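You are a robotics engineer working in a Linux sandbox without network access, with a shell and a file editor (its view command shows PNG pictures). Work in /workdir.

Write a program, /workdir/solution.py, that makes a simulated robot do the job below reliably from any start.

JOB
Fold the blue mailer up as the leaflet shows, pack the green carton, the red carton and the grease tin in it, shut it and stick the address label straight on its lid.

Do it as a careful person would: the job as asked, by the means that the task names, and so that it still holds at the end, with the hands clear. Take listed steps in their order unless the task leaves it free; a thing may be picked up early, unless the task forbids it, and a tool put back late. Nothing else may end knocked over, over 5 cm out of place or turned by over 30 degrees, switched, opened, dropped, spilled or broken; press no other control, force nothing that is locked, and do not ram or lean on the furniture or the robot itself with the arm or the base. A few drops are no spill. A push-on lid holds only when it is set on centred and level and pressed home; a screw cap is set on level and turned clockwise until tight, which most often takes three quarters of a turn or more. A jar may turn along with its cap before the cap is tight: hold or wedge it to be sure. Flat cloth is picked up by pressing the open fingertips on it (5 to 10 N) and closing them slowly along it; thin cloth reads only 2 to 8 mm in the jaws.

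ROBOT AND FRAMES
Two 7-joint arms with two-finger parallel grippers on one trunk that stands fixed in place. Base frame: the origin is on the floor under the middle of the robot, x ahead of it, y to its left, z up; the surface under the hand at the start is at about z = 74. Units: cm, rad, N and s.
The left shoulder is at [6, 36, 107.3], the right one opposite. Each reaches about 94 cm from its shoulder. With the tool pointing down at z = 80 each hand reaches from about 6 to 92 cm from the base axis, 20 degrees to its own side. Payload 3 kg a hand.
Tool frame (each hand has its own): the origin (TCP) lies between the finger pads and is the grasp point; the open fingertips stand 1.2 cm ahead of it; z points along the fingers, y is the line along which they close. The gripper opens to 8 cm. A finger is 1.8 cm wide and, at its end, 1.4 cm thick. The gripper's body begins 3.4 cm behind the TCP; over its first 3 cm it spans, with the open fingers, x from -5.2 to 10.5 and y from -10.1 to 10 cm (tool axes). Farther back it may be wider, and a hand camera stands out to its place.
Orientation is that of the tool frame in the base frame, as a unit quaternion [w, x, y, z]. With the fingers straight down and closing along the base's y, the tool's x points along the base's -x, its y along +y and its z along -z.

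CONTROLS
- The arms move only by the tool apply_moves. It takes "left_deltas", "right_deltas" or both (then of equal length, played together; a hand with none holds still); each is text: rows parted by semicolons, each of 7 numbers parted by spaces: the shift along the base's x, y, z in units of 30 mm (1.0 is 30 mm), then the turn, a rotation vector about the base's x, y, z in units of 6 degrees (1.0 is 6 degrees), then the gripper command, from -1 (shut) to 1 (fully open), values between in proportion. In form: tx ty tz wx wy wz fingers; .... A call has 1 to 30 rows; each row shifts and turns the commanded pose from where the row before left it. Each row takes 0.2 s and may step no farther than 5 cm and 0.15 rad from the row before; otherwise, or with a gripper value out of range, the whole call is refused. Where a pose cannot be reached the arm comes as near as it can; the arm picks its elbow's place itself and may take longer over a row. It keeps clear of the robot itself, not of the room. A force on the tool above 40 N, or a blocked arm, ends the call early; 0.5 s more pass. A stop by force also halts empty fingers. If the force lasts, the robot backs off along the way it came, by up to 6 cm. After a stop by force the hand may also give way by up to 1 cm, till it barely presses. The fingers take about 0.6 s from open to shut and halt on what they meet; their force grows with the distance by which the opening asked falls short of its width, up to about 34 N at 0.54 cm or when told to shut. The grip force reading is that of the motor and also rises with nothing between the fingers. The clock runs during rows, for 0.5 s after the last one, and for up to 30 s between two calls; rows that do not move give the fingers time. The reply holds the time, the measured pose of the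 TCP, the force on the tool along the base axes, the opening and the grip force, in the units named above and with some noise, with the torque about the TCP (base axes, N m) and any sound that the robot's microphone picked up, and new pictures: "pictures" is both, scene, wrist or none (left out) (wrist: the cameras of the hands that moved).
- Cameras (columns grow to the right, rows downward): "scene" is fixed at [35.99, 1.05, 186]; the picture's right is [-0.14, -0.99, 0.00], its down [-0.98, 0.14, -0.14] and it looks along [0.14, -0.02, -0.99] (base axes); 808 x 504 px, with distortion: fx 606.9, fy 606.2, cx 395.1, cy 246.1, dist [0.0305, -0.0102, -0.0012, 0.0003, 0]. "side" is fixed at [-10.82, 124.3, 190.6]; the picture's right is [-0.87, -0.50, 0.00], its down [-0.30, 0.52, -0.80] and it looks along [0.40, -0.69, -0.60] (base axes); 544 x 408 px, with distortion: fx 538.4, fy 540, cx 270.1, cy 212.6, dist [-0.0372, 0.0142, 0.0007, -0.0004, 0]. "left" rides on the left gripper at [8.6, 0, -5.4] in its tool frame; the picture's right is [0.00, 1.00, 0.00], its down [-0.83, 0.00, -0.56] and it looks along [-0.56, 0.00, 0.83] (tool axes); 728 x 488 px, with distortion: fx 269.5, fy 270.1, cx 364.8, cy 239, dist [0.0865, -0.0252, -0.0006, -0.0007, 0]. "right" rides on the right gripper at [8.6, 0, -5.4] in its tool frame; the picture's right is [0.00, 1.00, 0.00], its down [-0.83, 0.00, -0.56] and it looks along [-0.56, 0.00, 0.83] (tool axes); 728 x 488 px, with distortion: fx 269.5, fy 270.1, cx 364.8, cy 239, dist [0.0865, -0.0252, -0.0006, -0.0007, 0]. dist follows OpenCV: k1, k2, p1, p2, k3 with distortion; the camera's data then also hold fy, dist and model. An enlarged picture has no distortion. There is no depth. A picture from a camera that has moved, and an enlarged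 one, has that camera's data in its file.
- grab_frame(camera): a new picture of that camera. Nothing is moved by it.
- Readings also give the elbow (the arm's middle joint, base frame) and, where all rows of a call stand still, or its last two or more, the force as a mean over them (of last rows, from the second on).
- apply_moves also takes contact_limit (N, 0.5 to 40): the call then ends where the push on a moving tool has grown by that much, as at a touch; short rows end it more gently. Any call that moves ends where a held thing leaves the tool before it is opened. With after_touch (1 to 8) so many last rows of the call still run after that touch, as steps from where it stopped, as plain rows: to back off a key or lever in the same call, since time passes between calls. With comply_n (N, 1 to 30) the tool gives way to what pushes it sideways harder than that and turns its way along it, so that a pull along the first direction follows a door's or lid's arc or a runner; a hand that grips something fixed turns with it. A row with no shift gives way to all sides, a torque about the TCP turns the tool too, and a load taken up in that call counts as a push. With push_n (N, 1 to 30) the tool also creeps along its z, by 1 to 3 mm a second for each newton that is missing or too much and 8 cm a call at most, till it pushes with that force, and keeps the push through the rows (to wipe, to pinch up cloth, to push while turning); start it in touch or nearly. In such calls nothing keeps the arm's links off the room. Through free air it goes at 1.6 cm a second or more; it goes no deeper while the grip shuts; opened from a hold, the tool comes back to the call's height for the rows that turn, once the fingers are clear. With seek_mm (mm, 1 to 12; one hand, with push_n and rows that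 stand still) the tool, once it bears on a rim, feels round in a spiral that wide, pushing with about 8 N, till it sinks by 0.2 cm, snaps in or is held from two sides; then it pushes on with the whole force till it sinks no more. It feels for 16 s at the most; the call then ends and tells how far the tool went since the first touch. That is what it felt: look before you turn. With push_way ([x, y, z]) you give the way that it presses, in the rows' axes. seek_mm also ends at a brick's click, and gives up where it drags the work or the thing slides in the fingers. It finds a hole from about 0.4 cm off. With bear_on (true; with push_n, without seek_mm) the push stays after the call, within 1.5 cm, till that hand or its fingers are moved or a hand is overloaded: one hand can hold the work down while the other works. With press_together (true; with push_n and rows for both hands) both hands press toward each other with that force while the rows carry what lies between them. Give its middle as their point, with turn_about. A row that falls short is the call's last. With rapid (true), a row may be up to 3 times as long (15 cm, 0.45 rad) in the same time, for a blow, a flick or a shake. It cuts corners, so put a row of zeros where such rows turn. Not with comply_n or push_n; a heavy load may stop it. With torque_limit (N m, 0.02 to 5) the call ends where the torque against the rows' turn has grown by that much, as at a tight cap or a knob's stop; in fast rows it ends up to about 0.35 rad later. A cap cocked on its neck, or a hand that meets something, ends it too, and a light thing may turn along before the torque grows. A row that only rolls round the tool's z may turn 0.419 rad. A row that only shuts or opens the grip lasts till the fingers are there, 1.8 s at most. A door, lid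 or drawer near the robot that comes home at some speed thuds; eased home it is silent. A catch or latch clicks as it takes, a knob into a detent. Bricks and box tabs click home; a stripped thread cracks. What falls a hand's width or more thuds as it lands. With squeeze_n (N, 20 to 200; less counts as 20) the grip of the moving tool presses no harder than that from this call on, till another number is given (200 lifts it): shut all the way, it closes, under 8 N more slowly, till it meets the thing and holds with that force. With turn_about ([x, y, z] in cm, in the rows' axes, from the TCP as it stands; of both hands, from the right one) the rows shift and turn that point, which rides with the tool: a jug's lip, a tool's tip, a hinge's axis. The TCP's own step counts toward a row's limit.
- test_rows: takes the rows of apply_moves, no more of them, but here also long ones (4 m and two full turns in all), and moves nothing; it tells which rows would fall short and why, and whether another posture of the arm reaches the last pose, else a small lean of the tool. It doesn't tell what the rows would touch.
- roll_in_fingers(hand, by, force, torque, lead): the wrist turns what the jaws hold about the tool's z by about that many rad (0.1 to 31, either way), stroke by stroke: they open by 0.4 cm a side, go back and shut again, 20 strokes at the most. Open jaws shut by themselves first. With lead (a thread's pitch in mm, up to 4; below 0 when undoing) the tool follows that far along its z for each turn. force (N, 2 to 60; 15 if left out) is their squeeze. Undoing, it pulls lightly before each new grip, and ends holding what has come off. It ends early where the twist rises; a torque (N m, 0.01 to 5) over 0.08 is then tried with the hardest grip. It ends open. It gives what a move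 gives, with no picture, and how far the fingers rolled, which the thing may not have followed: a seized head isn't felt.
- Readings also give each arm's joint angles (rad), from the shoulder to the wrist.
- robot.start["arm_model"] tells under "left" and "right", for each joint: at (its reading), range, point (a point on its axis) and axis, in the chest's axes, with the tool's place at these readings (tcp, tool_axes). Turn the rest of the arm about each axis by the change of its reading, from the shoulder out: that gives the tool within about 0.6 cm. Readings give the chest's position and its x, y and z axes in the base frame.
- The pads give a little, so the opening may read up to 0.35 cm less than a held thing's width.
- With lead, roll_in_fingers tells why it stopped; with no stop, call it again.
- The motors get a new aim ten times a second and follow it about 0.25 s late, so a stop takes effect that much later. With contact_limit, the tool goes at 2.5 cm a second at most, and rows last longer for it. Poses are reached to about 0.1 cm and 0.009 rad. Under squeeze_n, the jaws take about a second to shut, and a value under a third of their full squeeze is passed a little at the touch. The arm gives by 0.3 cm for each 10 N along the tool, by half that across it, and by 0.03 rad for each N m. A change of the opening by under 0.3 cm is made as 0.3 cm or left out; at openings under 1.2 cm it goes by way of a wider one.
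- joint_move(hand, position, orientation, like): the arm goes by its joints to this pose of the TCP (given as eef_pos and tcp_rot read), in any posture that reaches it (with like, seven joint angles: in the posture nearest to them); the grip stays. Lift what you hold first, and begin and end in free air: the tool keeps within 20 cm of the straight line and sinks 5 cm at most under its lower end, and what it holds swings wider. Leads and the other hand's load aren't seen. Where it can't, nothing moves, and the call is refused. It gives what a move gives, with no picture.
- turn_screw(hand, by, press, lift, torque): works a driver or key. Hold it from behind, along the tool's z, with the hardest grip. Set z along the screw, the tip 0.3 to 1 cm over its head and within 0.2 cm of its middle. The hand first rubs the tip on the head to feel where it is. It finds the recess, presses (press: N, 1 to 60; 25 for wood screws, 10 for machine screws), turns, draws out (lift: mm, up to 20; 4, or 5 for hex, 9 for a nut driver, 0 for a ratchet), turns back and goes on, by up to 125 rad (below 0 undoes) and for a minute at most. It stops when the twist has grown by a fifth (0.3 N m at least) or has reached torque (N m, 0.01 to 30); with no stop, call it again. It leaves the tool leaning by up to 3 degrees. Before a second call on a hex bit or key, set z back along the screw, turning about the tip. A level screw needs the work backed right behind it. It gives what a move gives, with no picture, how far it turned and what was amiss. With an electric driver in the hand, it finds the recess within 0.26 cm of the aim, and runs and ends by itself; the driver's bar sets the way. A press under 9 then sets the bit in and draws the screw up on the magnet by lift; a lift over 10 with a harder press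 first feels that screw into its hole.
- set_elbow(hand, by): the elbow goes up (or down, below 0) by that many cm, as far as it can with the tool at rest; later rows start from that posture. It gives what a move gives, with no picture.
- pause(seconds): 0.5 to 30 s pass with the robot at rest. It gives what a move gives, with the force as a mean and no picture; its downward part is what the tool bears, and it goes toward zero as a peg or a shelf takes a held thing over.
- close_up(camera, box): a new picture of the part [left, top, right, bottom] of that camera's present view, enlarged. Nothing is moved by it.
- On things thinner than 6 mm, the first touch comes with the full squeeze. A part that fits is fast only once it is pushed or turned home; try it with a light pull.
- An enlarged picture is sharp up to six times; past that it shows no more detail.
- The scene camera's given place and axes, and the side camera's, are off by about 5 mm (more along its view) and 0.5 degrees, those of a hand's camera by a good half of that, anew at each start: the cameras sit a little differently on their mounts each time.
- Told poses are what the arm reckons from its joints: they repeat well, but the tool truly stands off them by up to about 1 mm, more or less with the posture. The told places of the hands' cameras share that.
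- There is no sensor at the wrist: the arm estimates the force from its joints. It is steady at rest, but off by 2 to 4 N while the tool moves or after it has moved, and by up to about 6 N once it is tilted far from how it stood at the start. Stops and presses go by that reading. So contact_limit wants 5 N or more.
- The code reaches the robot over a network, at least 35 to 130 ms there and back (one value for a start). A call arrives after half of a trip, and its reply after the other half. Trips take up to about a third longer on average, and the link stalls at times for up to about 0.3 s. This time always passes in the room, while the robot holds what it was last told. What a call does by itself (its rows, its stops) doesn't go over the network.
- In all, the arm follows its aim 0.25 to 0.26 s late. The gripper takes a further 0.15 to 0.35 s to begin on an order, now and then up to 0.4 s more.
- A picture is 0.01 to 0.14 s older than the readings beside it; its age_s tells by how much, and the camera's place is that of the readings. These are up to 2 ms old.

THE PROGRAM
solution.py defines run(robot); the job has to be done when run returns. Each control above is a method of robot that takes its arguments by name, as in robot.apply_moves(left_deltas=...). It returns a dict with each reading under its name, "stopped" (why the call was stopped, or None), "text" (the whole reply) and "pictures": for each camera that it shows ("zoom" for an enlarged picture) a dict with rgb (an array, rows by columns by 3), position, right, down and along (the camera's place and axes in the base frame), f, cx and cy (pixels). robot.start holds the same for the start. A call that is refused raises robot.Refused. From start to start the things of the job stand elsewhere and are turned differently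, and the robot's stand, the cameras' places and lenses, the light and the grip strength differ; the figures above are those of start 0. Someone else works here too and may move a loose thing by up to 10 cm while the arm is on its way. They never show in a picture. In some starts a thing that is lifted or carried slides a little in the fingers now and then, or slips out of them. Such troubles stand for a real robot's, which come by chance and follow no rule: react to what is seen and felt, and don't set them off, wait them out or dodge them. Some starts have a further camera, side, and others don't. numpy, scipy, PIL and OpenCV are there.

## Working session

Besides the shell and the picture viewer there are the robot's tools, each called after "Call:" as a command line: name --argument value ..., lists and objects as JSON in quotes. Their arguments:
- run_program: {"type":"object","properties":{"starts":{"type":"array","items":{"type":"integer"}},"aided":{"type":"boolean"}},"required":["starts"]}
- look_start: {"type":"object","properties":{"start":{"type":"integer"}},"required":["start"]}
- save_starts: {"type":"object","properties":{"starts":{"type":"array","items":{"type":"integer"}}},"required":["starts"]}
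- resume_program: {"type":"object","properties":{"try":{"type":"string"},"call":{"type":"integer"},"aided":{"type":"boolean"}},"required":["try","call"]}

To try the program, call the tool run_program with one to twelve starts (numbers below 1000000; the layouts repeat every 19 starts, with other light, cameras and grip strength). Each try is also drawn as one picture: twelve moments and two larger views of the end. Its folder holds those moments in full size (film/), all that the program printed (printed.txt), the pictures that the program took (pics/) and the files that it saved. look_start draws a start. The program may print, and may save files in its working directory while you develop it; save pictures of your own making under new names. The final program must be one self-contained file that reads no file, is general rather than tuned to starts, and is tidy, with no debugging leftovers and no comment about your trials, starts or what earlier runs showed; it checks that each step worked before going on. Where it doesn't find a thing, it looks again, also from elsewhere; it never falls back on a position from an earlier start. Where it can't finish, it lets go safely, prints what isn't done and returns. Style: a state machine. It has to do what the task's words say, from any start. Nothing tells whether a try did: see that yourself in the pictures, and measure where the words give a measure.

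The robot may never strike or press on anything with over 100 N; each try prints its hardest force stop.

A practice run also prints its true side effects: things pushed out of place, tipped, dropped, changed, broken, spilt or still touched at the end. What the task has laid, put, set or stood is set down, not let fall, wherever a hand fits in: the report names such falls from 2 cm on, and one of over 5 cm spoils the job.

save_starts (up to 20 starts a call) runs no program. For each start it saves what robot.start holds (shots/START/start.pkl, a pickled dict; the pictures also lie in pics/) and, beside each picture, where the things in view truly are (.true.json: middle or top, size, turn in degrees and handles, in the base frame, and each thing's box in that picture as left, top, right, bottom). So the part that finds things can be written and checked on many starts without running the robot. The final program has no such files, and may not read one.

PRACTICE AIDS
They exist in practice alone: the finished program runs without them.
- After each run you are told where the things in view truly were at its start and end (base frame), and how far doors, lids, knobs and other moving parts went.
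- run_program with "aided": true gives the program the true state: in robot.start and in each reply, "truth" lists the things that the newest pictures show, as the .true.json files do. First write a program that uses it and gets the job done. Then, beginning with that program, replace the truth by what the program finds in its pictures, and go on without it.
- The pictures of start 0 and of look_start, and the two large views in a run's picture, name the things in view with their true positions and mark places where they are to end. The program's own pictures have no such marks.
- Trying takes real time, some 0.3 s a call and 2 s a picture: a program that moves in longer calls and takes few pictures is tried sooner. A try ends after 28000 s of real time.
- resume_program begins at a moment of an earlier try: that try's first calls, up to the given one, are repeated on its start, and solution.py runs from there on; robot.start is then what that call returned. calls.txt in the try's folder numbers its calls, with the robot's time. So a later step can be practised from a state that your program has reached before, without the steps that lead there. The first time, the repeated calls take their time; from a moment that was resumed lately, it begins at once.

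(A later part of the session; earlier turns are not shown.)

```bash
cd /workdir; wc -l dev/f/*; cat dev/f/60_job.py
```

```text
   139 dev/f/00_head.py
   164 dev/f/10_arms.py
    87 dev/f/20_card.py
   262 dev/f/30_sight.py
   107 dev/f/32_eyes.py
   191 dev/f/34_eyes.py
    74 dev/f/40_bench.py
   184 dev/f/50_moves.py
   638 dev/f/60_job.py
    79 dev/f/90_dev.py
    55 dev/f/91_truth.py
    45 dev/f/92_res.py
    17 dev/f/x1.py
    18 dev/f/x2.py
    17 dev/f/x3.py
  2077 total
# ---------------------------------------------------------------- the job

SWING = (((7, 118, 4), (12, 118, 9), (18, 118, 15), (26, 118, 23)),      # lid, tuck flap, the hand's tilt
         ((35, 117, 28), (43, 116, 24), (50, 115, 19), (58, 114, 14)),
         ((63, 113, 10), (68, 111, 6), (72, 109, 3)))
SHUT = {'lid': 91.0, 'tuck': 88.5}
RESUME = {'back_wall': 'square_up'}            # where a state that was cut short is taken up again
PATIENCE = 15           # how often a state may be entered

# For each of the goods: its place on the floor, how far off its middle and how deep it is gripped.
Slot = namedtuple('Slot', 'u v off_centre depth')
SLOTS = {'green carton': Slot(2.9, 0.65, 0.95, 0.85),
         'red carton': Slot(-2.9, 0.65, 0.95, 0.85),
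         'grease tin': Slot(0.0, -0.3, 0.0, 1.2)}


Stuck = namedtuple('Stuck', 'x y z turn')


def locked(end):
    """The folds of a finished end of the mailer."""
    return {end + ' outer': 89.6, end + ' top': 92.5, end + ' inner': 87.0,
            end + ' front ear': 89.5, end + ' back ear': 89.5, 'front': 89.5, 'back': 89.5}


class Job:
    """The state machine. A state checks whether its step is done, does it if not, and names the next state."""

    def __init__(self, robot):
        self.arms = Arms(robot)
        self.eyes = Eyes(self.arms)
        self.mailer = self.bench = self.interrupted = None
        self.folds, self.hoped = dict(FLAT), {}
        self.places = {}                # where each of the goods was last seen or laid
        self.side = -1                  # the end whose wall is next
        self.squeezes = 0               # how often that wall has been pressed home
        self.lean = 0.0                 # of the hand that holds one of the goods or the label
        self.visits = Counter()
        self.to_do = ['fold the mailer', *(f'pack the {name}' for name in SLOTS), 'shut the lid', 'stick the label']

    def run(self):
        state = 'survey'
        while state != 'done' and self.visits[state] < PATIENCE:
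            self.visits[state] += 1
            try:
                state = getattr(self, state)()
            except Trouble as trouble:
                print(f'{state}: {trouble}')
                if state != 'recover':
                    self.interrupted = RESUME.get(state, state)
                state = 'recover'

    # -------- moving and looking

    def go(self, frame, work=None, aid=None, **options):
        paths = {}
        for hand, path in ((frame.work, work), (frame.aid, aid)):
            if path is not None:
                paths[hand] = [frame.place(pose) for pose in ([path] if isinstance(path, Pose) else path)]
        self.arms.move(paths, **options)

    def expect(self, *loose, **hoped):
        """Notes which folds the step may change, and the angles that it works toward."""
        self.hoped = dict(hoped, **{name: self.folds[name] for name in loose})

    def look(self, *free):
        """Measures the mailer's place and the named folds anew, with the hands where they are."""
        self.mailer, self.folds = self.eyes.find_mailer(self.mailer, [self.folds], free, parked=False)

    def stand_back(self, in_doubt=False):
        """Parks the hands and sees what the step has done."""
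        self.arms.park()
        guesses = [dict(self.folds, **self.hoped)] + [self.folds] * in_doubt
        self.mailer, self.folds = self.eyes.find_mailer(self.mailer, guesses, tuple(self.hoped), parked=True)
        self.folds['floor'] *= self.folds['floor'] > 6

    def approach(self, side, work=None, aid=None):
        """Brings the hands to their hovers, makes sure that the mailer is still there, and gives its frame."""
        before = self.mailer
        self.go(before.facing(side), work, aid, **FAST)
        self.look()
        if self.mailer.offset_from(before) > 1.0:
            raise Trouble('the mailer has been moved')
        return self.mailer.facing(side)

    def is_at_mailer(self, point):
        return (np.abs(self.mailer.from_base(point)[:2]) < (9, HALF_DEPTH)).all()

    def tick_off(self, part):
        self.to_do = [other for other in self.to_do if other != part]

    # -------- holding the mailer by its front wall

    def hold_card(self, hand, name='mailer'):
        self.arms.confirm_hold(hand, name, 0.12, 0.8)

    def take_front_wall(self, side, u, lean):
        grip, floor = wall_grip(self.folds['front'], u, lean), self.folds['floor']
        frame = self.approach(side, aid=self.round_the_lid(grip) + [tipped(grip.shifted(0, -1, 9, jaws=4), floor)])
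        self.go(frame, aid=[tipped(pose, floor) for pose in (
            grip.shifted(0, -0.4, 3, jaws=4), grip.shifted(0, -0.4, jaws=4, rows=3), grip.using(4), grip.using(0, 5))])
        self.hold_card(frame.aid)
        return frame, grip

    def leave_front_wall(self, frame, grip):
        self.go(frame, aid=grip.using(3.5))
        clear = grip.shifted(*(-3 * grip.R[:, 2]), jaws=3.5, rows=3)
        self.go(frame, aid=[clear.shifted(0, -0.5), grip.shifted(-2, -2, 9, jaws=3.5)] + self.round_the_lid(grip))

    def round_the_lid(self, grip):
        return [grip.shifted(-10, -5, 15, jaws=4)] if self.folds['back'] > 60 else []

    def anchor(self, side):
        """Takes the front wall of the finished box, coming in front of the wings; also gives the way back."""
        grip = wall_grip(89.5, -5, 0, 4.8)
        way = [grip.shifted(*shift, jaws=3.4) for shift in ((-12, -7, 15), (0, -5, 7), (0, -0.5, 4.4))]
        frame = self.approach(side, aid=way[:2])
        self.go(frame, aid=[way[2], grip.shifted(dv=-0.5, jaws=3.4, rows=4), grip.using(3.4, 2), grip.using(0, 5)])
        self.hold_card(frame.aid)
        return frame, grip, [grip.using(3.4, 4)] + [grip.shifted(*shift, jaws=3.4) for shift in (
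            (0, -0.8, 0), (0, -0.8, 4.4), (0, -7, 6), (-12, -7, 15))]

    def carry(self, frame, grip, goal, lift):
        """Takes the mailer by its front wall to the goal, its back edge trailing on the table."""
        self.go(frame, aid=grip.shifted(dz=lift, rows=4))
        self.folds['floor'] = 0.0
        try:
            self.go(goal, aid=grip.shifted(dz=lift), step=2, turn=3.4)
        finally:
            self.mailer = frame_held(self.arms.pose(frame.aid), frame.place(grip), frame)
        if self.arms.touch_down(goal.aid, goal.place(grip)) > 0.15:          # the wall has slid in the jaws
            loose = goal.take(self.arms.aim[goal.aid]).using(1.6, 4)
            self.go(goal, aid=[loose, grip.using(1.6, 3), grip.using(0, 5)])
            self.hold_card(goal.aid)
        else:
            self.go(goal, aid=grip)

    # -------- states: the front and back walls

    def survey(self):
        self.mailer, self.bench = self.eyes.survey()
        self.places = dict.fromkeys(SLOTS, self.bench.board.frame.to_base(rise(BOARD_TOP + GOOD_HEIGHT)))
        return 'front_wall'

    def near_side(self):
        return 1 if self.mailer.yaw < -90 else -1

    def overhang_lacking(self):
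        corner = self.mailer.facing(self.near_side()).to_base((6.5, -HALF_DEPTH - WALL, 0))
        return corner[0] - self.bench.edge + 3.2

    def overhang(self):
        """Pushes the blank by its side flaps till the front wall stands out over the table's edge."""
        need = self.overhang_lacking()
        if need < 0.8:
            return 'front_wall'
        self.expect()
        touches = [tips_at((16.6, 7.95, 0.17), tool(0, -18), 0), tips_at((-16.6, 7.95, 0), tool(180), 0)]
        frame = self.approach(1, *[touch.shifted(dz=10) for touch in touches])
        du, dv = self.bench.push_for(frame, need)
        self.go(frame, *[ease_down(touch, 0.15) for touch in touches])
        ways = []
        for hand, touch in zip((frame.work, frame.aid), touches):
            level = frame.from_base(self.arms.pose(hand).p)[2] + 0.07
            start = touch.shifted(0, 0, level - touch.p[2], rows=2)
            end = start.shifted(du, dv - 0.7)
            ways.append([start, start.shifted(dv=-0.7), end.using(0, int(need / 0.35) + 3),
                         end.shifted(0, 0.6, 0.3), end.shifted(0, 0.6, 10)])
        self.go(frame, *ways)
        self.mailer = Frame(*frame.to_base((du, dv, 0))[:2], frame.yaw)
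        self.stand_back()
        return 'overhang'

    def front_wall(self):
        """One hand pins the floor while the other gets under the front wall and folds it over."""
        if self.folds['front'] > 78:
            return 'square_up'
        if self.folds['front'] < 25 and self.overhang_lacking() >= 0.8:
            return 'overhang'
        self.expect(front=87.0, **{end + ' front ear': -12.0 for end in END.values()})
        hover, down, up = hold_down(-2.5, 1.9, 90, 22)
        fold, back = front_wall_path(self.folds['front'])
        frame = self.approach(self.near_side(), tips_at((6.5, -15.5, 9), tool(-90, 12), 0), hover)
        self.go(frame, aid=down)
        self.go(frame, fold)
        self.arms.wait(15)
        self.go(frame, back)
        self.go(frame, [tips_at((15, -3.5, 10), tool(-80), 0), tips_at((21, 1, 17), tool(-45), 0)], up)
        self.stand_back()
        return 'front_wall'

    def square_up(self):
        """Sets the blank square, where the back wall can be worked on."""
        if self.folds['back'] > 62 and not self.folds['floor']:
            return 'side_wall'
        goal = self.bench.place_for('back wall', self.near_side())
        if self.mailer.offset_from(goal) < 2.0 + self.folds['floor'] / 10:
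            return 'back_wall'
        self.expect('floor', 'back', 'front')
        frame, grip = self.take_front_wall(goal.side, -3, 0)
        self.carry(frame, grip, goal, 3.5)
        self.leave_front_wall(goal, grip)
        self.stand_back()
        return 'square_up'

    def back_wall(self):
        """Starts the back crease by swinging the floor up, then folds the wall over by the lid."""
        self.expect('lid', 'front', floor=0.0, back=78.0)
        frame, grip = self.take_front_wall(1, -6.5, 20)
        if self.folds['back'] < 38:
            self.start_back_crease(frame, grip)
        back = self.folds['back']
        self.go(frame, aid=floor_raised(grip, [angle for angle in (45, 35, 25, 15, 5) if angle < self.folds['floor']]
                                        + [0]))
        self.folds['floor'] = 0.0
        self.go(frame, [tips_at((9, 26, 24), tool(0, 18), 0), behind_tuck(back - 9, 5, gap=1),
                        behind_tuck(back - 3, 5, 3)])
        self.leave_front_wall(frame, grip)
        hover, down, up = hold_down(-20.5, 0, 180, 10, depth=0.6)
        self.go(frame, aid=[hover] + down)
        self.go(frame, [behind_tuck(angle, np.interp(angle, (42, 90), (5, 3.6)))
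                        for angle in (50, 60, 70, 85, 95, 105, 115, 125, 132, 137) if angle > back])
        self.arms.wait(15)
        self.go(frame, [behind_tuck(angle) for angle in (125, 110, 95, 80, 70, 62)]
                + [tips_at((7, 17, 28), tool(0, 18), 0)])
        self.go(frame, tips_at((24, 10, 28), tool(0), 0), up)
        self.stand_back()
        return 'square_up'

    def start_back_crease(self, frame, grip):
        other = frame.facing(-1)
        hover, down, up = hold_down(-7.5, 9.3, 90, 22, 8, jaws=0)
        self.go(other, aid=hover, **FAST)
        self.go(other, aid=down)
        self.go(frame, aid=floor_raised(grip, [angle for angle in (5, 12, 20, 30, 40, 50, 60, 70, 77, 83)
                                               if angle > self.folds['floor']]))
        self.folds.update(floor=44.0, back=45.0)
        self.arms.wait(10)
        self.go(frame, aid=floor_raised(grip, (72, 60, 50, 44)))
        self.go(other, aid=up + [tips_at((-20, 18, 25), tool(180), 0)])

    # -------- states: the side walls

    def side_wall(self):
        """Folds the ears of one end in, and rolls its side wall over them till the tabs click home."""
        end, first = END[self.side], self.side < 0
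        outer, roll_in = self.folds[end + ' outer'], self.folds[end + ' top'] + self.folds[end + ' inner']
        if outer > 76 and (self.arms.clicks >= 2 or self.squeezes >= 2 and roll_in > 150):
            self.folds.update(locked(end))
            self.side, self.squeezes, self.arms.clicks = -self.side, 0, 0
            return 'side_wall' if first else 'centre'
        self.expect('lid', **locked(end))
        goal = self.bench.place_for(end + ' wall', self.side)
        frame, grip = self.take_front_wall(self.side, -5.5, 15 if first else 21)
        self.carry(frame, grip, goal, 1.5)
        self.look(*['back'] * first)
        frame = self.mailer.facing(self.side)
        grip = frame.take(goal.place(grip))
        if outer < 30:
            self.fold_ears(frame)
            self.get_under_side(frame, grip)
            self.go(frame, side_rolled(32, 14))
        elif roll_in < 80 and outer < 76:                       # it has sprung back half way
            start = on_inner_wall(outer - 25, roll_in, 25, 4.8)
            self.go(frame, [start.shifted(2, 0, 10), start] + side_rolled(outer - 10, roll_in))
        else:
            self.go(frame, side_embraced(outer))
        if first:
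            self.leave_front_wall(frame, grip)
            self.prop_back_wall(frame)
        self.lock_side(frame)
        if first:
            self.go(frame, aid=tips_at((-20, 8, 21), tool(180), 0))
        else:
            self.leave_front_wall(frame, grip)
        self.stand_back()
        return 'side_wall'

    def fold_ears(self, frame):
        back_ear, front_ear = (f'{END[frame.side]} {name}' for name in ('back ear', 'front ear'))
        back = self.folds['back']
        if self.folds[back_ear] < 68:
            start, last = on_back_ear(0, back, 3, gap=1.2), on_back_ear(72, back)
            self.go(frame, [start.shifted(7, 0, 12, rows=1), start.shifted(4, 0, 2, rows=1), start])
            self.go(frame, [on_back_ear(ear, back) for ear in (0, 20, 35, 50, 65, 90, 110, 125, 140, 146)])
            self.folds[back_ear] = 81.0
            self.arms.wait(5)
            self.go(frame, [on_back_ear(110, back), on_back_ear(90, back), last, last.shifted(1, -4, 8, R=tool(-90))])
        if self.folds[front_ear] < 65:
            start, last = on_front_ear(-12, 3, gap=0.8), on_front_ear(65)
            self.go(frame, [start.shifted(dz=7, rows=1), start]
                    + [on_front_ear(ear) for ear in (-12, 0, 20, 40, 60, 80, 100, 120, 140)])
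            self.folds[front_ear] = 78.0
            self.arms.wait(5)
            self.go(frame, [on_front_ear(110), on_front_ear(85), last, last.shifted(1, 0, 12)])
        self.look(*['back'] * (frame.side < 0), back_ear, front_ear)
        if min(self.folds[back_ear], self.folds[front_ear]) < 55:
< truncated lines 314-348 >
..., tool(-90), 4.5, 3), tips_at((10, -1, 9.3), tool(-90), 4.5),
                        tips_at((17, -3, 11), tool(-90), 4.5), tips_at((23, -6, 20), tool(-70), 4.5)])

    # -------- states: packing

    def centre(self):
        self.tick_off('fold the mailer')
        return 'centre' if self.recentre(2.5) else 'pick'

    def recentre(self, tolerance):
        """Brings the box to the place for packing and shutting, if it is farther from it than that."""
        goal = self.bench.place_for('packing', 1)
        if self.mailer.offset_from(goal) < tolerance:
            return False
        self.expect('lid')
        frame, grip, leave = self.anchor(1)
        self.carry(frame, grip, goal, 1.5)
        self.go(goal, aid=leave)
        self.stand_back()
        return True

    def next_good(self):
        return next((name for name in SLOTS if f'pack the {name}' in self.to_do), None)

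    def pick(self):
        """Takes up the next of the goods, unless it lies in the mailer."""
        name = self.next_good()
        if not name:
            return 'wing'
        self.expect('lid')
        good = self.eyes.seek(GOODS[name], self.places[name])
        if good:
            self.places[name] = good.top
        if self.is_at_mailer(self.places[name]):
            self.tick_off(f'pack the {name}')
            return 'pick'
        if not good:
            raise Trouble(f'the {name} is not seen')
        pose = self.hover_over(name, good)
        self.arms.move({'left': [pose.shifted(dz=6), pose.shifted(dz=2.5)]})
        if self.arms.touch_down('left', pose, 0.4, 10) > 0.5:
            raise Trouble(f'the fingers do not get down beside the {name}')
        self.arms.move({'left': [pose, pose.using(4.3, 5)]})
        self.arms.confirm_hold('left', name, 4.55, 5.3)
        self.arms.move({'left': [pose.shifted(dz=2, jaws=4.3, rows=3), pose.shifted(dz=9, jaws=4.3)]})
        return 'place'

    def hover_over(self, name, good):
        """Comes down over the thing till it is twice seen in the same place, and gives the pose to grip it in."""
        slot, yaw = SLOTS[name], -20.0
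        for height in (14, 6, 6, 6, 6, None):
            top = vec(*good.top[:2], self.bench.height_at(good.top) + GOOD_HEIGHT)
            if name == 'grease tin':                            # leaning away, the hand reaches nearer
                self.lean = np.interp(top[0], (27, 42), (18, 0))
                R = tool(0, self.lean)
            else:
                self.lean, yaw = 0.0, wrap(good.yaw, np.clip(yaw - 90, -130, -95), 180)
                R = rot_z(yaw) @ DOWN
            pose = tips_at(top - rise(slot.depth) + R[:, 0] * slot.off_centre, R, 6.2)
            if height is None:
                break
            if height == 6 and np.linalg.norm((pose.shifted(dz=6).p - self.arms.aim['left'].p)) < 0.6:
                return pose
            self.arms.move({'left': [pose.shifted(dz=height)]}, **FAST)
            good = self.eyes.find(GOODS[name], top, ['left'])
            if not good or self.is_at_mailer(good.top):
                break
            self.places[name] = good.top
        raise Trouble(f'the {name} does not stay in sight and in place')

    def place(self):
        """Lays the cartons side by side on the floor, and the tin on them."""
        if 'left' not in self.arms.held:
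            return 'pick'
        name = self.arms.held['left'].name
        slot = SLOTS[name]
        low = tips_at((-slot.u, slot.v - slot.off_centre, 2.6 + 2.5 * sin(self.lean)), tool(-90, self.lean), 4.3)
        frame = self.approach(-1, [low.shifted(20 + slot.u, -9, 9), low.shifted(0, -4, 9), low.shifted(dz=7.4)])
        self.go(frame, [low.shifted(dz=7.4), low.shifted(dz=4.5)])
        self.places[name] = self.mailer.to_base((slot.u, slot.v, 2.5))
        self.arms.touch_down('left', frame.place(low), 0.3, 10)
        self.go(frame, frame.take(self.arms.aim['left']).using(5.6, 4))
        self.go(frame, [low.shifted(dz=4.5, jaws=5.6, rows=4), low.shifted(dz=6.4, jaws=5.6),
                        low.shifted(0, -6, 11, jaws=5.6), low.shifted(20 + slot.u, -9, 14, jaws=5.6)])
        self.stand_back()
        return 'pick'

    # -------- states: the lid

    def wing(self):
        """Folds a wing of the lid so far that it springs back to just inside the side wall."""
        side = next((side for side in (1, -1) if self.folds[END[side] + ' wing'] < 86), None)
        if not side:
            return 'crease_tuck'
        if self.recentre(6):
            return 'wing'
        name = END[side] + ' wing'
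        self.expect('lid', **{name: 93.0})
        frame, _, leave = self.anchor(side)
        now = self.folds[name] - 8 * (self.folds[name] > 20)
        start, last = on_wing(now, 3, gap=1), on_wing(80)
        self.go(frame, [start.shifted(7, 0, 8, rows=1), start.shifted(4, 0, 2, rows=1), start], step=4)
        self.go(frame, [on_wing(angle) for angle in (0, 10, 20, 30, 45, 60, 75, 90, 105, 120, 140, 150, 160)
                        if angle >= now - 5])
        self.arms.wait(8)
        self.go(frame, [on_wing(135), on_wing(110), last, last.shifted(4, -2, 8, R=tool(-90))])
        self.go(frame, aid=leave)
        self.stand_back()
        return 'wing'

    def crease_tuck(self):
        """Starts the tuck flap's crease in the jaws, so that the flap leans forward."""
        self.expect('lid', 'tuck')
        frame, _, leave = self.anchor(-1)
        now = self.folds['tuck'] * (self.folds['tuck'] > 10)
        self.go(frame, [tips_at((16, 3, 29), tool(-30), 4), tuck_pinch(now, 4, 1, off=5), tuck_pinch(now, 4, 3),
                        tuck_pinch(now, 0, 5)])
        self.hold_card(frame.work, 'tuck flap')
        self.go(frame, [tuck_pinch(angle) for angle in (8, 16, 24, 32, 40, 50) if angle > min(now, 45)])
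        self.expect('lid', tuck=25.0)
        self.arms.wait(3)
        self.go(frame, [tuck_pinch(40), tuck_pinch(28), tuck_pinch(25, 4, 4), tuck_pinch(25, 4, 2, off=4)])
        self.go(frame, aid=leave)
        self.stand_back()
        return 'shut'

    def shut(self):
        """Folds the tuck flap down against the lid and, holding both so, swings the lid shut."""
        lid, tuck = self.folds['lid'], self.folds['tuck']
        if lid > 82:
            self.folds.update(SHUT)
            self.tick_off('shut the lid')
            return 'take_label'
        self.expect(**SHUT)
        astride = lid < 62
        if lid < 18:
            self.fold_tuck()
        elif astride:
            self.take_ridge(lid, tuck)
        else:
            self.approach(-1, on_lid(lid, 6.5).shifted(dz=6))
        for legs in SWING:
            legs = [leg for leg in legs if leg[0] > self.folds['lid'] + 2]
            if legs and astride:
                self.look()
                self.go(self.mailer.facing(-1), [astride_ridge(*leg) for leg in legs])
                self.folds.update(lid=legs[-1][0] - 6.0, tuck=legs[-1][1] + 4.0)
        self.look()
        frame, start = self.mailer.facing(-1), self.folds['lid'] + 7
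        self.go(frame, [on_lid(start, 5.5), on_lid(start + 1, 6.5)])
        self.folds.update(lid=start - 6, tuck=178 - start)
        self.look()
        frame = self.mailer.facing(-1)
        self.go(frame, [on_lid(lid, 6.5) for lid in (80, 85, 91, 97) if lid > start])
        self.arms.wait(12)
        self.go(frame, [on_lid(91, 6.5), on_lid(84, 6.5), on_lid(84, 6.5).shifted(dz=8)])
        self.stand_back()
        return 'shut'

    def fold_tuck(self):
        """One finger bears the tuck flap down while the other backs the upright lid."""
        frame = self.approach(-1, [on_tuck_edge(25, 1, above=9).shifted(du=10), on_tuck_edge(25, 1, above=5)])
        self.go(frame, [on_tuck_edge(25, 2, above=1), on_tuck_edge(25, 3, above=0.2)]
                + [on_tuck_edge(tuck) for tuck in (30, 38, 46, 58, 70, 82)])
        self.go(frame, [astride_ridge(4, tuck, 0, slack) for tuck, slack in ((100, 0.8), (110, 0.5), (118, 0.1))])
        self.folds.update(lid=3.0, tuck=118.0)

    def take_ridge(self, lid, tuck):
        """Gets astride the tuck crease of a lid that has sprung half open."""
        tilt = 10.0
        first = astride_ridge(lid, tuck, tilt, 0.4, 0.7)
        frame = self.approach(-1, first.shifted(dz=7, jaws=8))
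        self.go(frame, [first.shifted(dz=2, jaws=8), first]
                + [astride_ridge(lid + 3, tuck + (116 - tuck) * share, tilt, 0, 0.7 + 0.3 * share)
                   for share in (0.2, 0.4, 0.6, 0.8, 1)])
        self.folds['tuck'] = 116.0

    # -------- states: the label

    def take_label(self):
        """Bends up the end of the label that stands out from its feeder, pinches it and peels the label off."""
        def pinch(v, z, jaws, rows):
            return label_pinch(0, v, z, 58, self.lean, jaws, rows)

        self.expect()
        label = self.eyes.seek(LABEL, self.bench.label.top)
        if label and self.is_at_mailer(label.top):
            return 'smooth_label'
        if not label or abs(label.top[2] - TABLE - FEEDER_TOP) > 1:
            raise Trouble('the label is not seen on its feeder')
        # Close to the shoulder the hand has to come in from the side; after a failure it takes the other way.
        self.lean = 35.0 * ((label.top[0] < 43.5) == self.visits['take_label'] % 2)
        self.go(label_frame(label), tips_at((0, 4, 17), tool(0, -35), 3), **FAST)
        feeder = self.follow_label(label)
        self.go(feeder, [label_pinch(0, 1, 16, 58, self.lean or -35, 3, 1), pinch(-4.6, 11, 3, 1)], **FAST)
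        self.follow_label(label)
        self.go(feeder, [pinch(-4.8, 8, 3, 2), pinch(-4.5, 6.3, 3.2, 2), pinch(-3.5, 6.3, 3.2, 4),
                         pinch(-3.3, 7.2, 2.4, 4), pinch(-2.75, 8.1, 1.6, 4), pinch(-2.05, 8.75, 1.3, 4),
                         pinch(-2.05, 8.75, 0, 5)])
        self.arms.confirm_hold('right', 'label', 0.012, 0.3)
        self.go(feeder, [pinch(-1.4, 11, 0, 6), pinch(2, 16, 0, 8)])
        return 'stick_label'

    def follow_label(self, before):
        """The label's frame, if it is still where it was."""
        label = self.eyes.find(LABEL, before.top, ['right'])
        if not label or label_frame(label).offset_from(label_frame(before), 4) > 1.2:
            raise Trouble('the label is not where it was')
        return label_frame(label)

    def stick_label(self):
        """Lays the label's free end on the lid, pins it there and lets go of the other end."""
        if 'right' not in self.arms.held:
            return 'take_label'
        held, pitch = Pinched(self.lean, 0.0, 0.0, 5.0), 35 + 0.43 * self.lean
        shown = label_pinch(LABEL_U, -4, 13.5, pitch, held.lean, 0)
        watch = tips_at((LABEL_U, 5, 14), tool(105, 27), 2.4)
        pin = tips_at((LABEL_U, 3, RIM), tool(105, 25 + 0.29 * held.lean), 2.4, corner=(0.85, 0, TIP))
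        frame = self.approach(1, [label_pinch(LABEL_U, -4, 18, 58, held.lean, 0, 1), shown])
        self.go(frame, aid=[tips_at((-12, 8, 22), tool(135), 2.4), watch])
        held = self.eyes.find_held_label('right', 'left', held)
        lay, leave = label_laid(held, pitch)
        self.go(frame, aid=pin.shifted(0, 2, 3))
        frame = self.approach(1, lay[0].shifted(dz=1.3))
        self.go(frame, lay[:2])
        del self.arms.held['right']                             # from here on the glue holds it
        self.go(frame, lay[2:])
        self.go(frame, aid=[pin.shifted(dz=1, rows=3), pin.shifted(dz=0.2, rows=3), pin.shifted(dz=-0.35, rows=6)])
        self.go(frame, leave)
        self.go(frame, [leave[-1].shifted(0, -3, 5), tips_at((16, -6, 22), tool(0), 1.5)],
                [pin.shifted(dz=1, rows=3), pin.shifted(dz=7)])
        self.stand_back()
        return 'smooth_label'

    def smooth_label(self):
        """Dabs the label down along its length, and presses the lid home beside it."""
        label = self.label_on_lid()
        dabs = [tips_at((-label.x, label.y + v, RIM), tool(-90), 2.2) for v in (3, 0, -3)]
        frame = self.approach(-1, dabs[0].shifted(dz=7))
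        self.go(frame, [dab.shifted(dz=dz, rows=rows) for dab in dabs
                        for dz, rows in ((2, 2), (0.35, 3), (-0.25, 4), (0.35, 3), (2, 2))])
        touch = tips_at((-label.x, -4.1, RIM), tool(-90), 8)
        frame = self.approach(-1, touch.shifted(dz=9))
        self.go(frame, [touch.shifted(dz=4), touch.shifted(dz=0.4, rows=6), touch.shifted(dz=-1.0, rows=5)])
        self.arms.wait(5)
        self.go(frame, [touch.shifted(dz=0.4, rows=4), touch.shifted(dz=9)])
        self.stand_back()
        return 'inspect'

    def label_on_lid(self):
        """The label's place, turn and height in the mailer's frame."""
        label = self.eyes.seek(LABEL, self.mailer.to_base((LABEL_U, 0, RIM)))
        if not label or not self.is_at_mailer(label.top):
            raise Trouble('the label is not seen on the lid')
        return Stuck(*self.mailer.from_base(label.top), wrap(label.yaw - self.mailer.yaw, -90, 180))

    def inspect(self):
        label = self.label_on_lid()
        if label.z > RIM + 0.35:                                # the lid or the label still stands up
            return 'smooth_label'
        if abs(label.turn) < 6 and abs(label.x) < 5.8 and abs(label.y) < 1.6:
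            self.tick_off('stick the label')
        return 'done'

    # -------- states: when something goes wrong

    def recover(self):
        """Takes the hands away, sees how things stand, and goes back to the step."""
        self.withdraw(keep=(*SLOTS, 'label'))
        if self.mailer:
            self.stand_back(in_doubt=True)
        return self.interrupted

    def withdraw(self, keep=()):
        """Sets down and lets go of all but the things to keep, and backs the hands out to their parks."""
        arms = self.arms
        arms.settle(HANDS)
        for hand, hold in list(arms.held.items()):
            if hold.name not in (*keep, 'tuck flap'):
                with suppress(Trouble):
                    depth = arms.tips(hand)[2] - TABLE - 0.5
                    arms.touch_down(hand, arms.aim[hand].shifted(dz=-depth), max(depth / 30, 0.2))
        ways = {}
        for hand in HANDS:
            here = arms.aim[hand]
            if hand not in arms.held or arms.held[hand].name not in keep:
                here = here.using(min(arms.opening(hand) + 2, 8), 4)
            if self.mailer and arms.tips(hand)[2] < TABLE + 30:
                ways[hand] = way_out(here, self.mailer.facing(1 if hand == 'right' else -1))
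        for leg in range(3):
            try:
                arms.move({hand: [way[leg]] for hand, way in ways.items()}, step=2)
            except Trouble:
                arms.settle(HANDS)
        arms.park()
        arms.settle(HANDS)


def run(robot):
    job = Job(robot)
    try:
        job.run()
    finally:
        if job.to_do:
            with suppress(Trouble):
                job.withdraw()
            print('Not done:', ', '.join(job.to_do))
```

```bash
cd /workdir; sed -n 310,352p dev/f/60_job.py; cat dev/f/00_head.py dev/f/10_arms.py
```

```text
        self.go(frame, [under_side(u, 3) for u in (23.3, 22.9, 22.4, 22.0)],
                [lifted(share) for share in (0.6, 0.3, 0.1, -0.02)])

    def prop_back_wall(self, frame):
        start = behind_far_wing(self.folds['back'] - 8, 2, gap=2)
        self.go(frame, aid=[start.shifted(-7, -12, 6), start.shifted(-7, 0, 2), start]
                + [behind_far_wing(back) for back in (70, 80, 88, 90)])

    def lock_side(self, frame):
        """Sinks the jaws astride the wall, shuts them on it and rocks them till both tabs are home."""
        self.go(frame, [astride_side(11.6, 5.6, 15, 7), astride_side(11, 5.5, 15, 6.2), astride_side(10.5, 5.4, 15, 5.4),
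                        astride_side(10.4, 4.5, 12, 5.4), astride_side(10.3, 3.1, 0, 5.4, rows=4)])
        self.go(frame, [astride_side(10.1, 3.2, 0, jaws) for jaws in (4.6, 3.8, 3.0, 2.2)])
        self.go(frame, astride_side(10, 3.2, 0, 0, 1.6))
        for roll in (3, 5, 7, 9):
            self.go(frame, astride_side(10, 3.2, roll, 0, 1.0))
            if self.arms.opening(frame.work) < 1.0:
                break
        self.go(frame, [astride_side(10, 3.2, -roll, 0, (0.92 + 2.2 * sin(roll)) / cos(roll))
                        for roll in (0, 5, 10, 15)])
        self.squeezes += 1
        self.go(frame, astride_side(10, 3.2, -15, 3.2, 1.5))
        self.go(frame, [tips_at((9.5, 0, 4.5), tool(-90), 4.5, 3), tips_at((10, -1, 9.3), tool(-90), 4.5),
                        tips_at((17, -3, 11), tool(-90), 4.5), tips_at((23, -6, 20), tool(-70), 4.5)])

    # -------- states: packing

    def centre(self):
        self.tick_off('fold the mailer')
        return 'centre' if self.recentre(2.5) else 'pick'

    def recentre(self, tolerance):
        """Brings the box to the place for packing and shutting, if it is farther from it than that."""
        goal = self.bench.place_for('packing', 1)
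        if self.mailer.offset_from(goal) < tolerance:
            return False
        self.expect('lid')
        frame, grip, leave = self.anchor(1)
        self.carry(frame, grip, goal, 1.5)
        self.go(goal, aid=leave)
        self.stand_back()
        return True

"""Folds a roll-end mailer, packs two cartons and a tin in it, shuts it and labels its lid.

Lengths are in cm and angles in degrees. The mailer's own frame has its origin on the table under
the middle of the floor panel, u along the floor's long side, v toward the lid and z up.
"""
import re
from collections import Counter, namedtuple
from contextlib import suppress

import cv2
import numpy as np
from scipy.optimize import least_squares
from scipy.spatial.transform import Rotation

TABLE = 74.0
HANDS = ('left', 'right')


class Trouble(Exception):
    """A step did not go as planned."""


class OutOfReach(Trouble):
    """An arm cannot follow its path."""


# ---------------------------------------------------------------- geometry

def vec(*values):
    return np.array(values, float)


def sin(angle):
    return np.sin(np.radians(angle))


def cos(angle):
    return np.cos(np.radians(angle))


def wrap(angle, low=-180.0, span=360.0):
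    return (angle - low) % span + low


def rot(vector):
    """The rotation matrix of a rotation vector in degrees."""
    return cv2.Rodrigues(np.radians(vec(*vector)))[0]


def rotvec(R):
    return np.degrees(Rotation.from_matrix(R).as_rotvec())


def rot_x(angle):
    return rot((angle, 0, 0))


def rot_y(angle):
    return rot((0, angle, 0))


def rot_z(angle):
    return rot((0, 0, angle))


def rise(height):
    return vec(0, 0, height)


TIP = 1.28          # how far the fingertips stand ahead of the TCP
FINGER = 1.45       # a finger's thickness


class Pose(namedtuple('Pose', 'p R jaws rows', defaults=(1,))):
    """A waypoint: the TCP's place and axes, the opening, and the least number of rows to get there."""

    def shifted(self, du=0.0, dv=0.0, dz=0.0, **changes):
        return self._replace(p=self.p + vec(du, dv, dz), **changes)

    def turned(self, Q, about):
        return self._replace(p=vec(*about) + Q @ (self.p - about), R=Q @ self.R)

    def using(self, jaws, rows=1):
        return self._replace(jaws=jaws, rows=rows)


def tool(azimuth, lean=0.0, roll=0.0):
    """Fingers down, with the hand camera toward the azimuth (0 is +u, 90 is +v).

    The hand leans toward its camera by lean, and toward the azimuth plus 90 by roll.
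    """
    return rot_z(azimuth) @ rot_x(-roll) @ rot_y(lean) @ np.diag([1.0, -1.0, -1.0])


def leaning(azimuth, outward, forward):
    """Like tool, but leaning toward +u and toward -v."""
    return rot((forward, outward, 0)) @ tool(azimuth)


def tips_at(point, R, jaws, rows=1, corner=(0, 0, TIP)):
    """The pose that puts this corner of the fingers (tool axes) at the point."""
    return Pose(vec(*point) - R @ corner, R, jaws, rows)


class Frame:
    """The frame of a thing on the table.

    With side -1 it is mirrored in u and the hands swap parts, so one routine serves both ends of
    the mailer: the hand named work is on the side of +u, the hand named aid on the other.
    """

    def __init__(self, x, y, yaw, side=1):
        self.x, self.y, self.yaw, self.side = x, y, yaw, side
        self.origin = vec(x, y, TABLE)
        self.R = rot_z(yaw) @ np.diag([side, 1, 1])
        self.aid, self.work = HANDS[::side]

    def facing(self, side):
        return Frame(self.x, self.y, self.yaw, side)

    def to_base(self, points):
        return self.origin + np.asarray(points, float) @ self.R.T

    def from_base(self, points):
        return (np.asarray(points, float) - self.origin) @ self.R

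    def place(self, pose):
        return pose._replace(p=self.to_base(pose.p), R=self.R @ pose.R @ np.diag([1, self.side, 1]))

    def take(self, pose):
        """The reverse of place."""
        return pose._replace(p=self.from_base(pose.p), R=self.R.T @ pose.R @ np.diag([1, self.side, 1]))

    def offset_from(self, other, radius=10.0):
        """About how far a point at that radius has gone between the two frames."""
        turn = np.radians(abs(wrap(self.yaw - other.yaw)))
        return np.hypot(self.x - other.x, self.y - other.y) + radius * turn


# ---------------------------------------------------------------- the arms

DOWN = tool(180)
PARK = {'left': Pose(vec(58, 38, 108), tool(90, 22), None),
        'right': Pose(vec(58, -38, 108), tool(-90, 22), None)}
PARK_JOINTS = (-0.1, -0.05, -0.05, 2.12, 0.4, 1.17, -1.9)
MID_YAW = {'left': -75.0, 'right': 75.0}        # the middle of each wrist's range
FAST = dict(step=4.5, turn=8.0)


def split_turn(R, hand):
    """An orientation as a lean (two numbers) and a yaw inside the wrist's range."""
    axis = np.cross(rise(-1), R[:, 2])
    size = np.linalg.norm(axis)
    lean = axis / max(size, 1e-9) * np.degrees(np.arctan2(size, -R[2, 2]))
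    Q = rot(-lean) @ R @ DOWN.T
    return vec(lean[0], lean[1], wrap(np.degrees(np.arctan2(Q[1, 0], Q[0, 0])), MID_YAW[hand] - 180))


def join_turn(parts):
    return rot((parts[0], parts[1], 0)) @ rot_z(parts[2]) @ DOWN


Hold = namedtuple('Hold', 'name least')         # what a hand holds, and the opening below which it is gone


class Arms:
    """Plays paths of waypoints (base frame), keeps the newest readings and watches what the hands hold."""

    def __init__(self, robot):
        self.robot = robot
        self.now = dict(robot.start)
        self.aim = {hand: self.pose(hand) for hand in HANDS}
        self.held = {}
        self.clicks = 0

    def call(self, control, **args):
        try:
            reply = getattr(self.robot, control)(**args)
        except self.robot.Refused as refusal:
            raise Trouble(f'{control} was refused: {refusal}') from None
        self.now.update(reply)
        self.clicks += sum(line.count('click') for line in re.findall(r'heard:.*', reply['text']))
        for hand, hold in list(self.held.items()):
            if self.opening(hand) < hold.least:
                del self.held[hand]
                raise Trouble(f'the {hold.name} has slipped out of the {hand} hand')
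        return reply

    def confirm_hold(self, hand, name, least, most):
        """Checks by the opening that the jaws have shut on the thing; it is watched till they open."""
        if not least < self.opening(hand) < most:
            raise Trouble(f'the {name} is not in the {hand} hand')
        self.held[hand] = Hold(name, least)

    def pose(self, hand):
        w, x, y, z = self.now[hand + '_tcp_rot']
        return Pose(vec(*self.now[hand + '_eef_pos']), Rotation.from_quat([x, y, z, w]).as_matrix(),
                    self.opening(hand))

    def tips(self, hand):
        pose = self.pose(hand)
        return pose.p + pose.R[:, 2] * TIP

    def opening(self, hand):
        return self.now[hand + '_opening']

    def force(self, hand):
        return vec(*self.now[hand + '_force'])

    def wait(self, seconds):
        self.call('pause', seconds=seconds)

    def move(self, paths, step=3.0, turn=6.9):
        """Plays the hands' paths together, waypoint by waypoint; raises Trouble if they are held up."""
        hitches = 0
        while any(paths.values()):
            rows = self.interpolate(paths, step, turn)
            reply = self.play({hand: poses[:30] for hand, poses in rows.items()})
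            stop, done = reply['stopped'] or '', 30
            short = re.search(r'\(row (\d+): [^;]*; short by ([\d.]+) cm', reply['text'])
            slid = re.search(r'row (\d+).*left the tool', stop)
            if stop or short or not all(self.on_aim(hand) for hand in rows):
                hitches += 1
                self.settle(rows)
                if slid:                                        # only a flap slid off a finger
                    done = int(slid.group(1))
                elif short and not stop and float(short.group(2)) < 3:      # skirt what is out of reach
                    done = int(short.group(1))
                elif stop:
                    raise Trouble(stop)
                elif short:
                    raise OutOfReach('a hand cannot reach its aim')
                else:
                    done = min(30, max(map(len, rows.values())) - 1)
                if hitches > 8:
                    raise OutOfReach('a hand does not get to its aim')
            paths = {hand: poses[done:] for hand, poses in rows.items()}

    def touch_down(self, hand, pose, step=0.15, limit=7.0):
        """Goes straight toward the pose till the hand, or what it holds, bears on something; gives what is left."""
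        rows = self.interpolate({hand: [pose]}, step, 3.0)
        if self.play({hand: rows[hand][:30]}, contact_limit=limit)['stopped']:
            self.settle([hand])
        return np.linalg.norm(self.aim[hand].p - pose.p)

    def play(self, rows, **limits):
        return self.call('apply_moves', **limits, **{
            hand + '_deltas': ';'.join(self.row(hand, pose) for pose in poses) for hand, poses in rows.items()})

    def settle(self, hands):
        """After a stop the robot goes on from where the hands are."""
        for hand in hands:
            self.aim[hand] = self.pose(hand)._replace(jaws=self.aim[hand].jaws)

    def on_aim(self, hand):
        miss = np.linalg.norm(self.pose(hand).p - self.aim[hand].p)
        return miss < 0.45 + 0.035 * np.linalg.norm(self.force(hand))

    def interpolate(self, paths, step, turn):
        rows = {hand: [self.aim[hand]] for hand in paths}
        for index in range(max(map(len, paths.values()))):
            legs, count = {}, 1
            for hand, path in paths.items():
                start, goal = rows[hand][-1], path[min(index, len(path) - 1)]
                first = split_turn(start.R, hand)
                change = split_turn(goal.R, hand) - first
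                swing = 20 * max(np.linalg.norm(rotvec(join_turn(first + change * (t + 0.05))
                                                       @ join_turn(first + change * t).T))
                                 for t in (0, 0.5, 0.95))
                count = max(count, np.linalg.norm(goal.p - start.p) / step, swing / turn,
                            goal.rows if index < len(path) else 1)
                legs[hand] = start, goal, first, change
            count = int(np.ceil(count - 0.01))
            for hand, (start, goal, first, change) in legs.items():
                jaws = start.jaws if goal.jaws is None else goal.jaws
                rows[hand] += [Pose(start.p + (goal.p - start.p) * t, join_turn(first + change * t), jaws)
                               for t in np.arange(1, count + 1) / count]
        return {hand: poses[1:] for hand, poses in rows.items()}

    def row(self, hand, pose):
        last = self.aim[hand]
        if pose.jaws > last.jaws + 0.1:
            self.held.pop(hand, None)
        shift, turn = np.round(pose.p - last.p, 2), np.round(rotvec(pose.R @ last.R.T), 2)
        self.aim[hand] = Pose(last.p + shift, rot(turn) @ last.R, pose.jaws)
        fingers = np.clip(pose.jaws / 4 - 1, -1, 1)
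        return ' '.join(f'{number:.5f}' for number in (*shift / 3, *turn / 6, fingers))

    def park(self):
        """Takes the hands up beside the work, their cameras on it and their elbows high."""
        with suppress(OutOfReach):
            self.move({hand: [PARK[hand]] for hand in HANDS}, **FAST)
        for hand in HANDS:
            if np.abs(vec(*self.now[hand + '_joint angles']) - PARK_JOINTS)[[1, 3, 4, 6]].max() > 0.07:
                self.straighten(hand)

    def straighten(self, hand):
        x, y, z, w = Rotation.from_matrix(PARK[hand].R).as_quat()
        self.call('joint_move', hand=hand, position=PARK[hand].p.tolist(), orientation=[w, x, y, z],
                  like=list(PARK_JOINTS))
        self.settle([hand])
```

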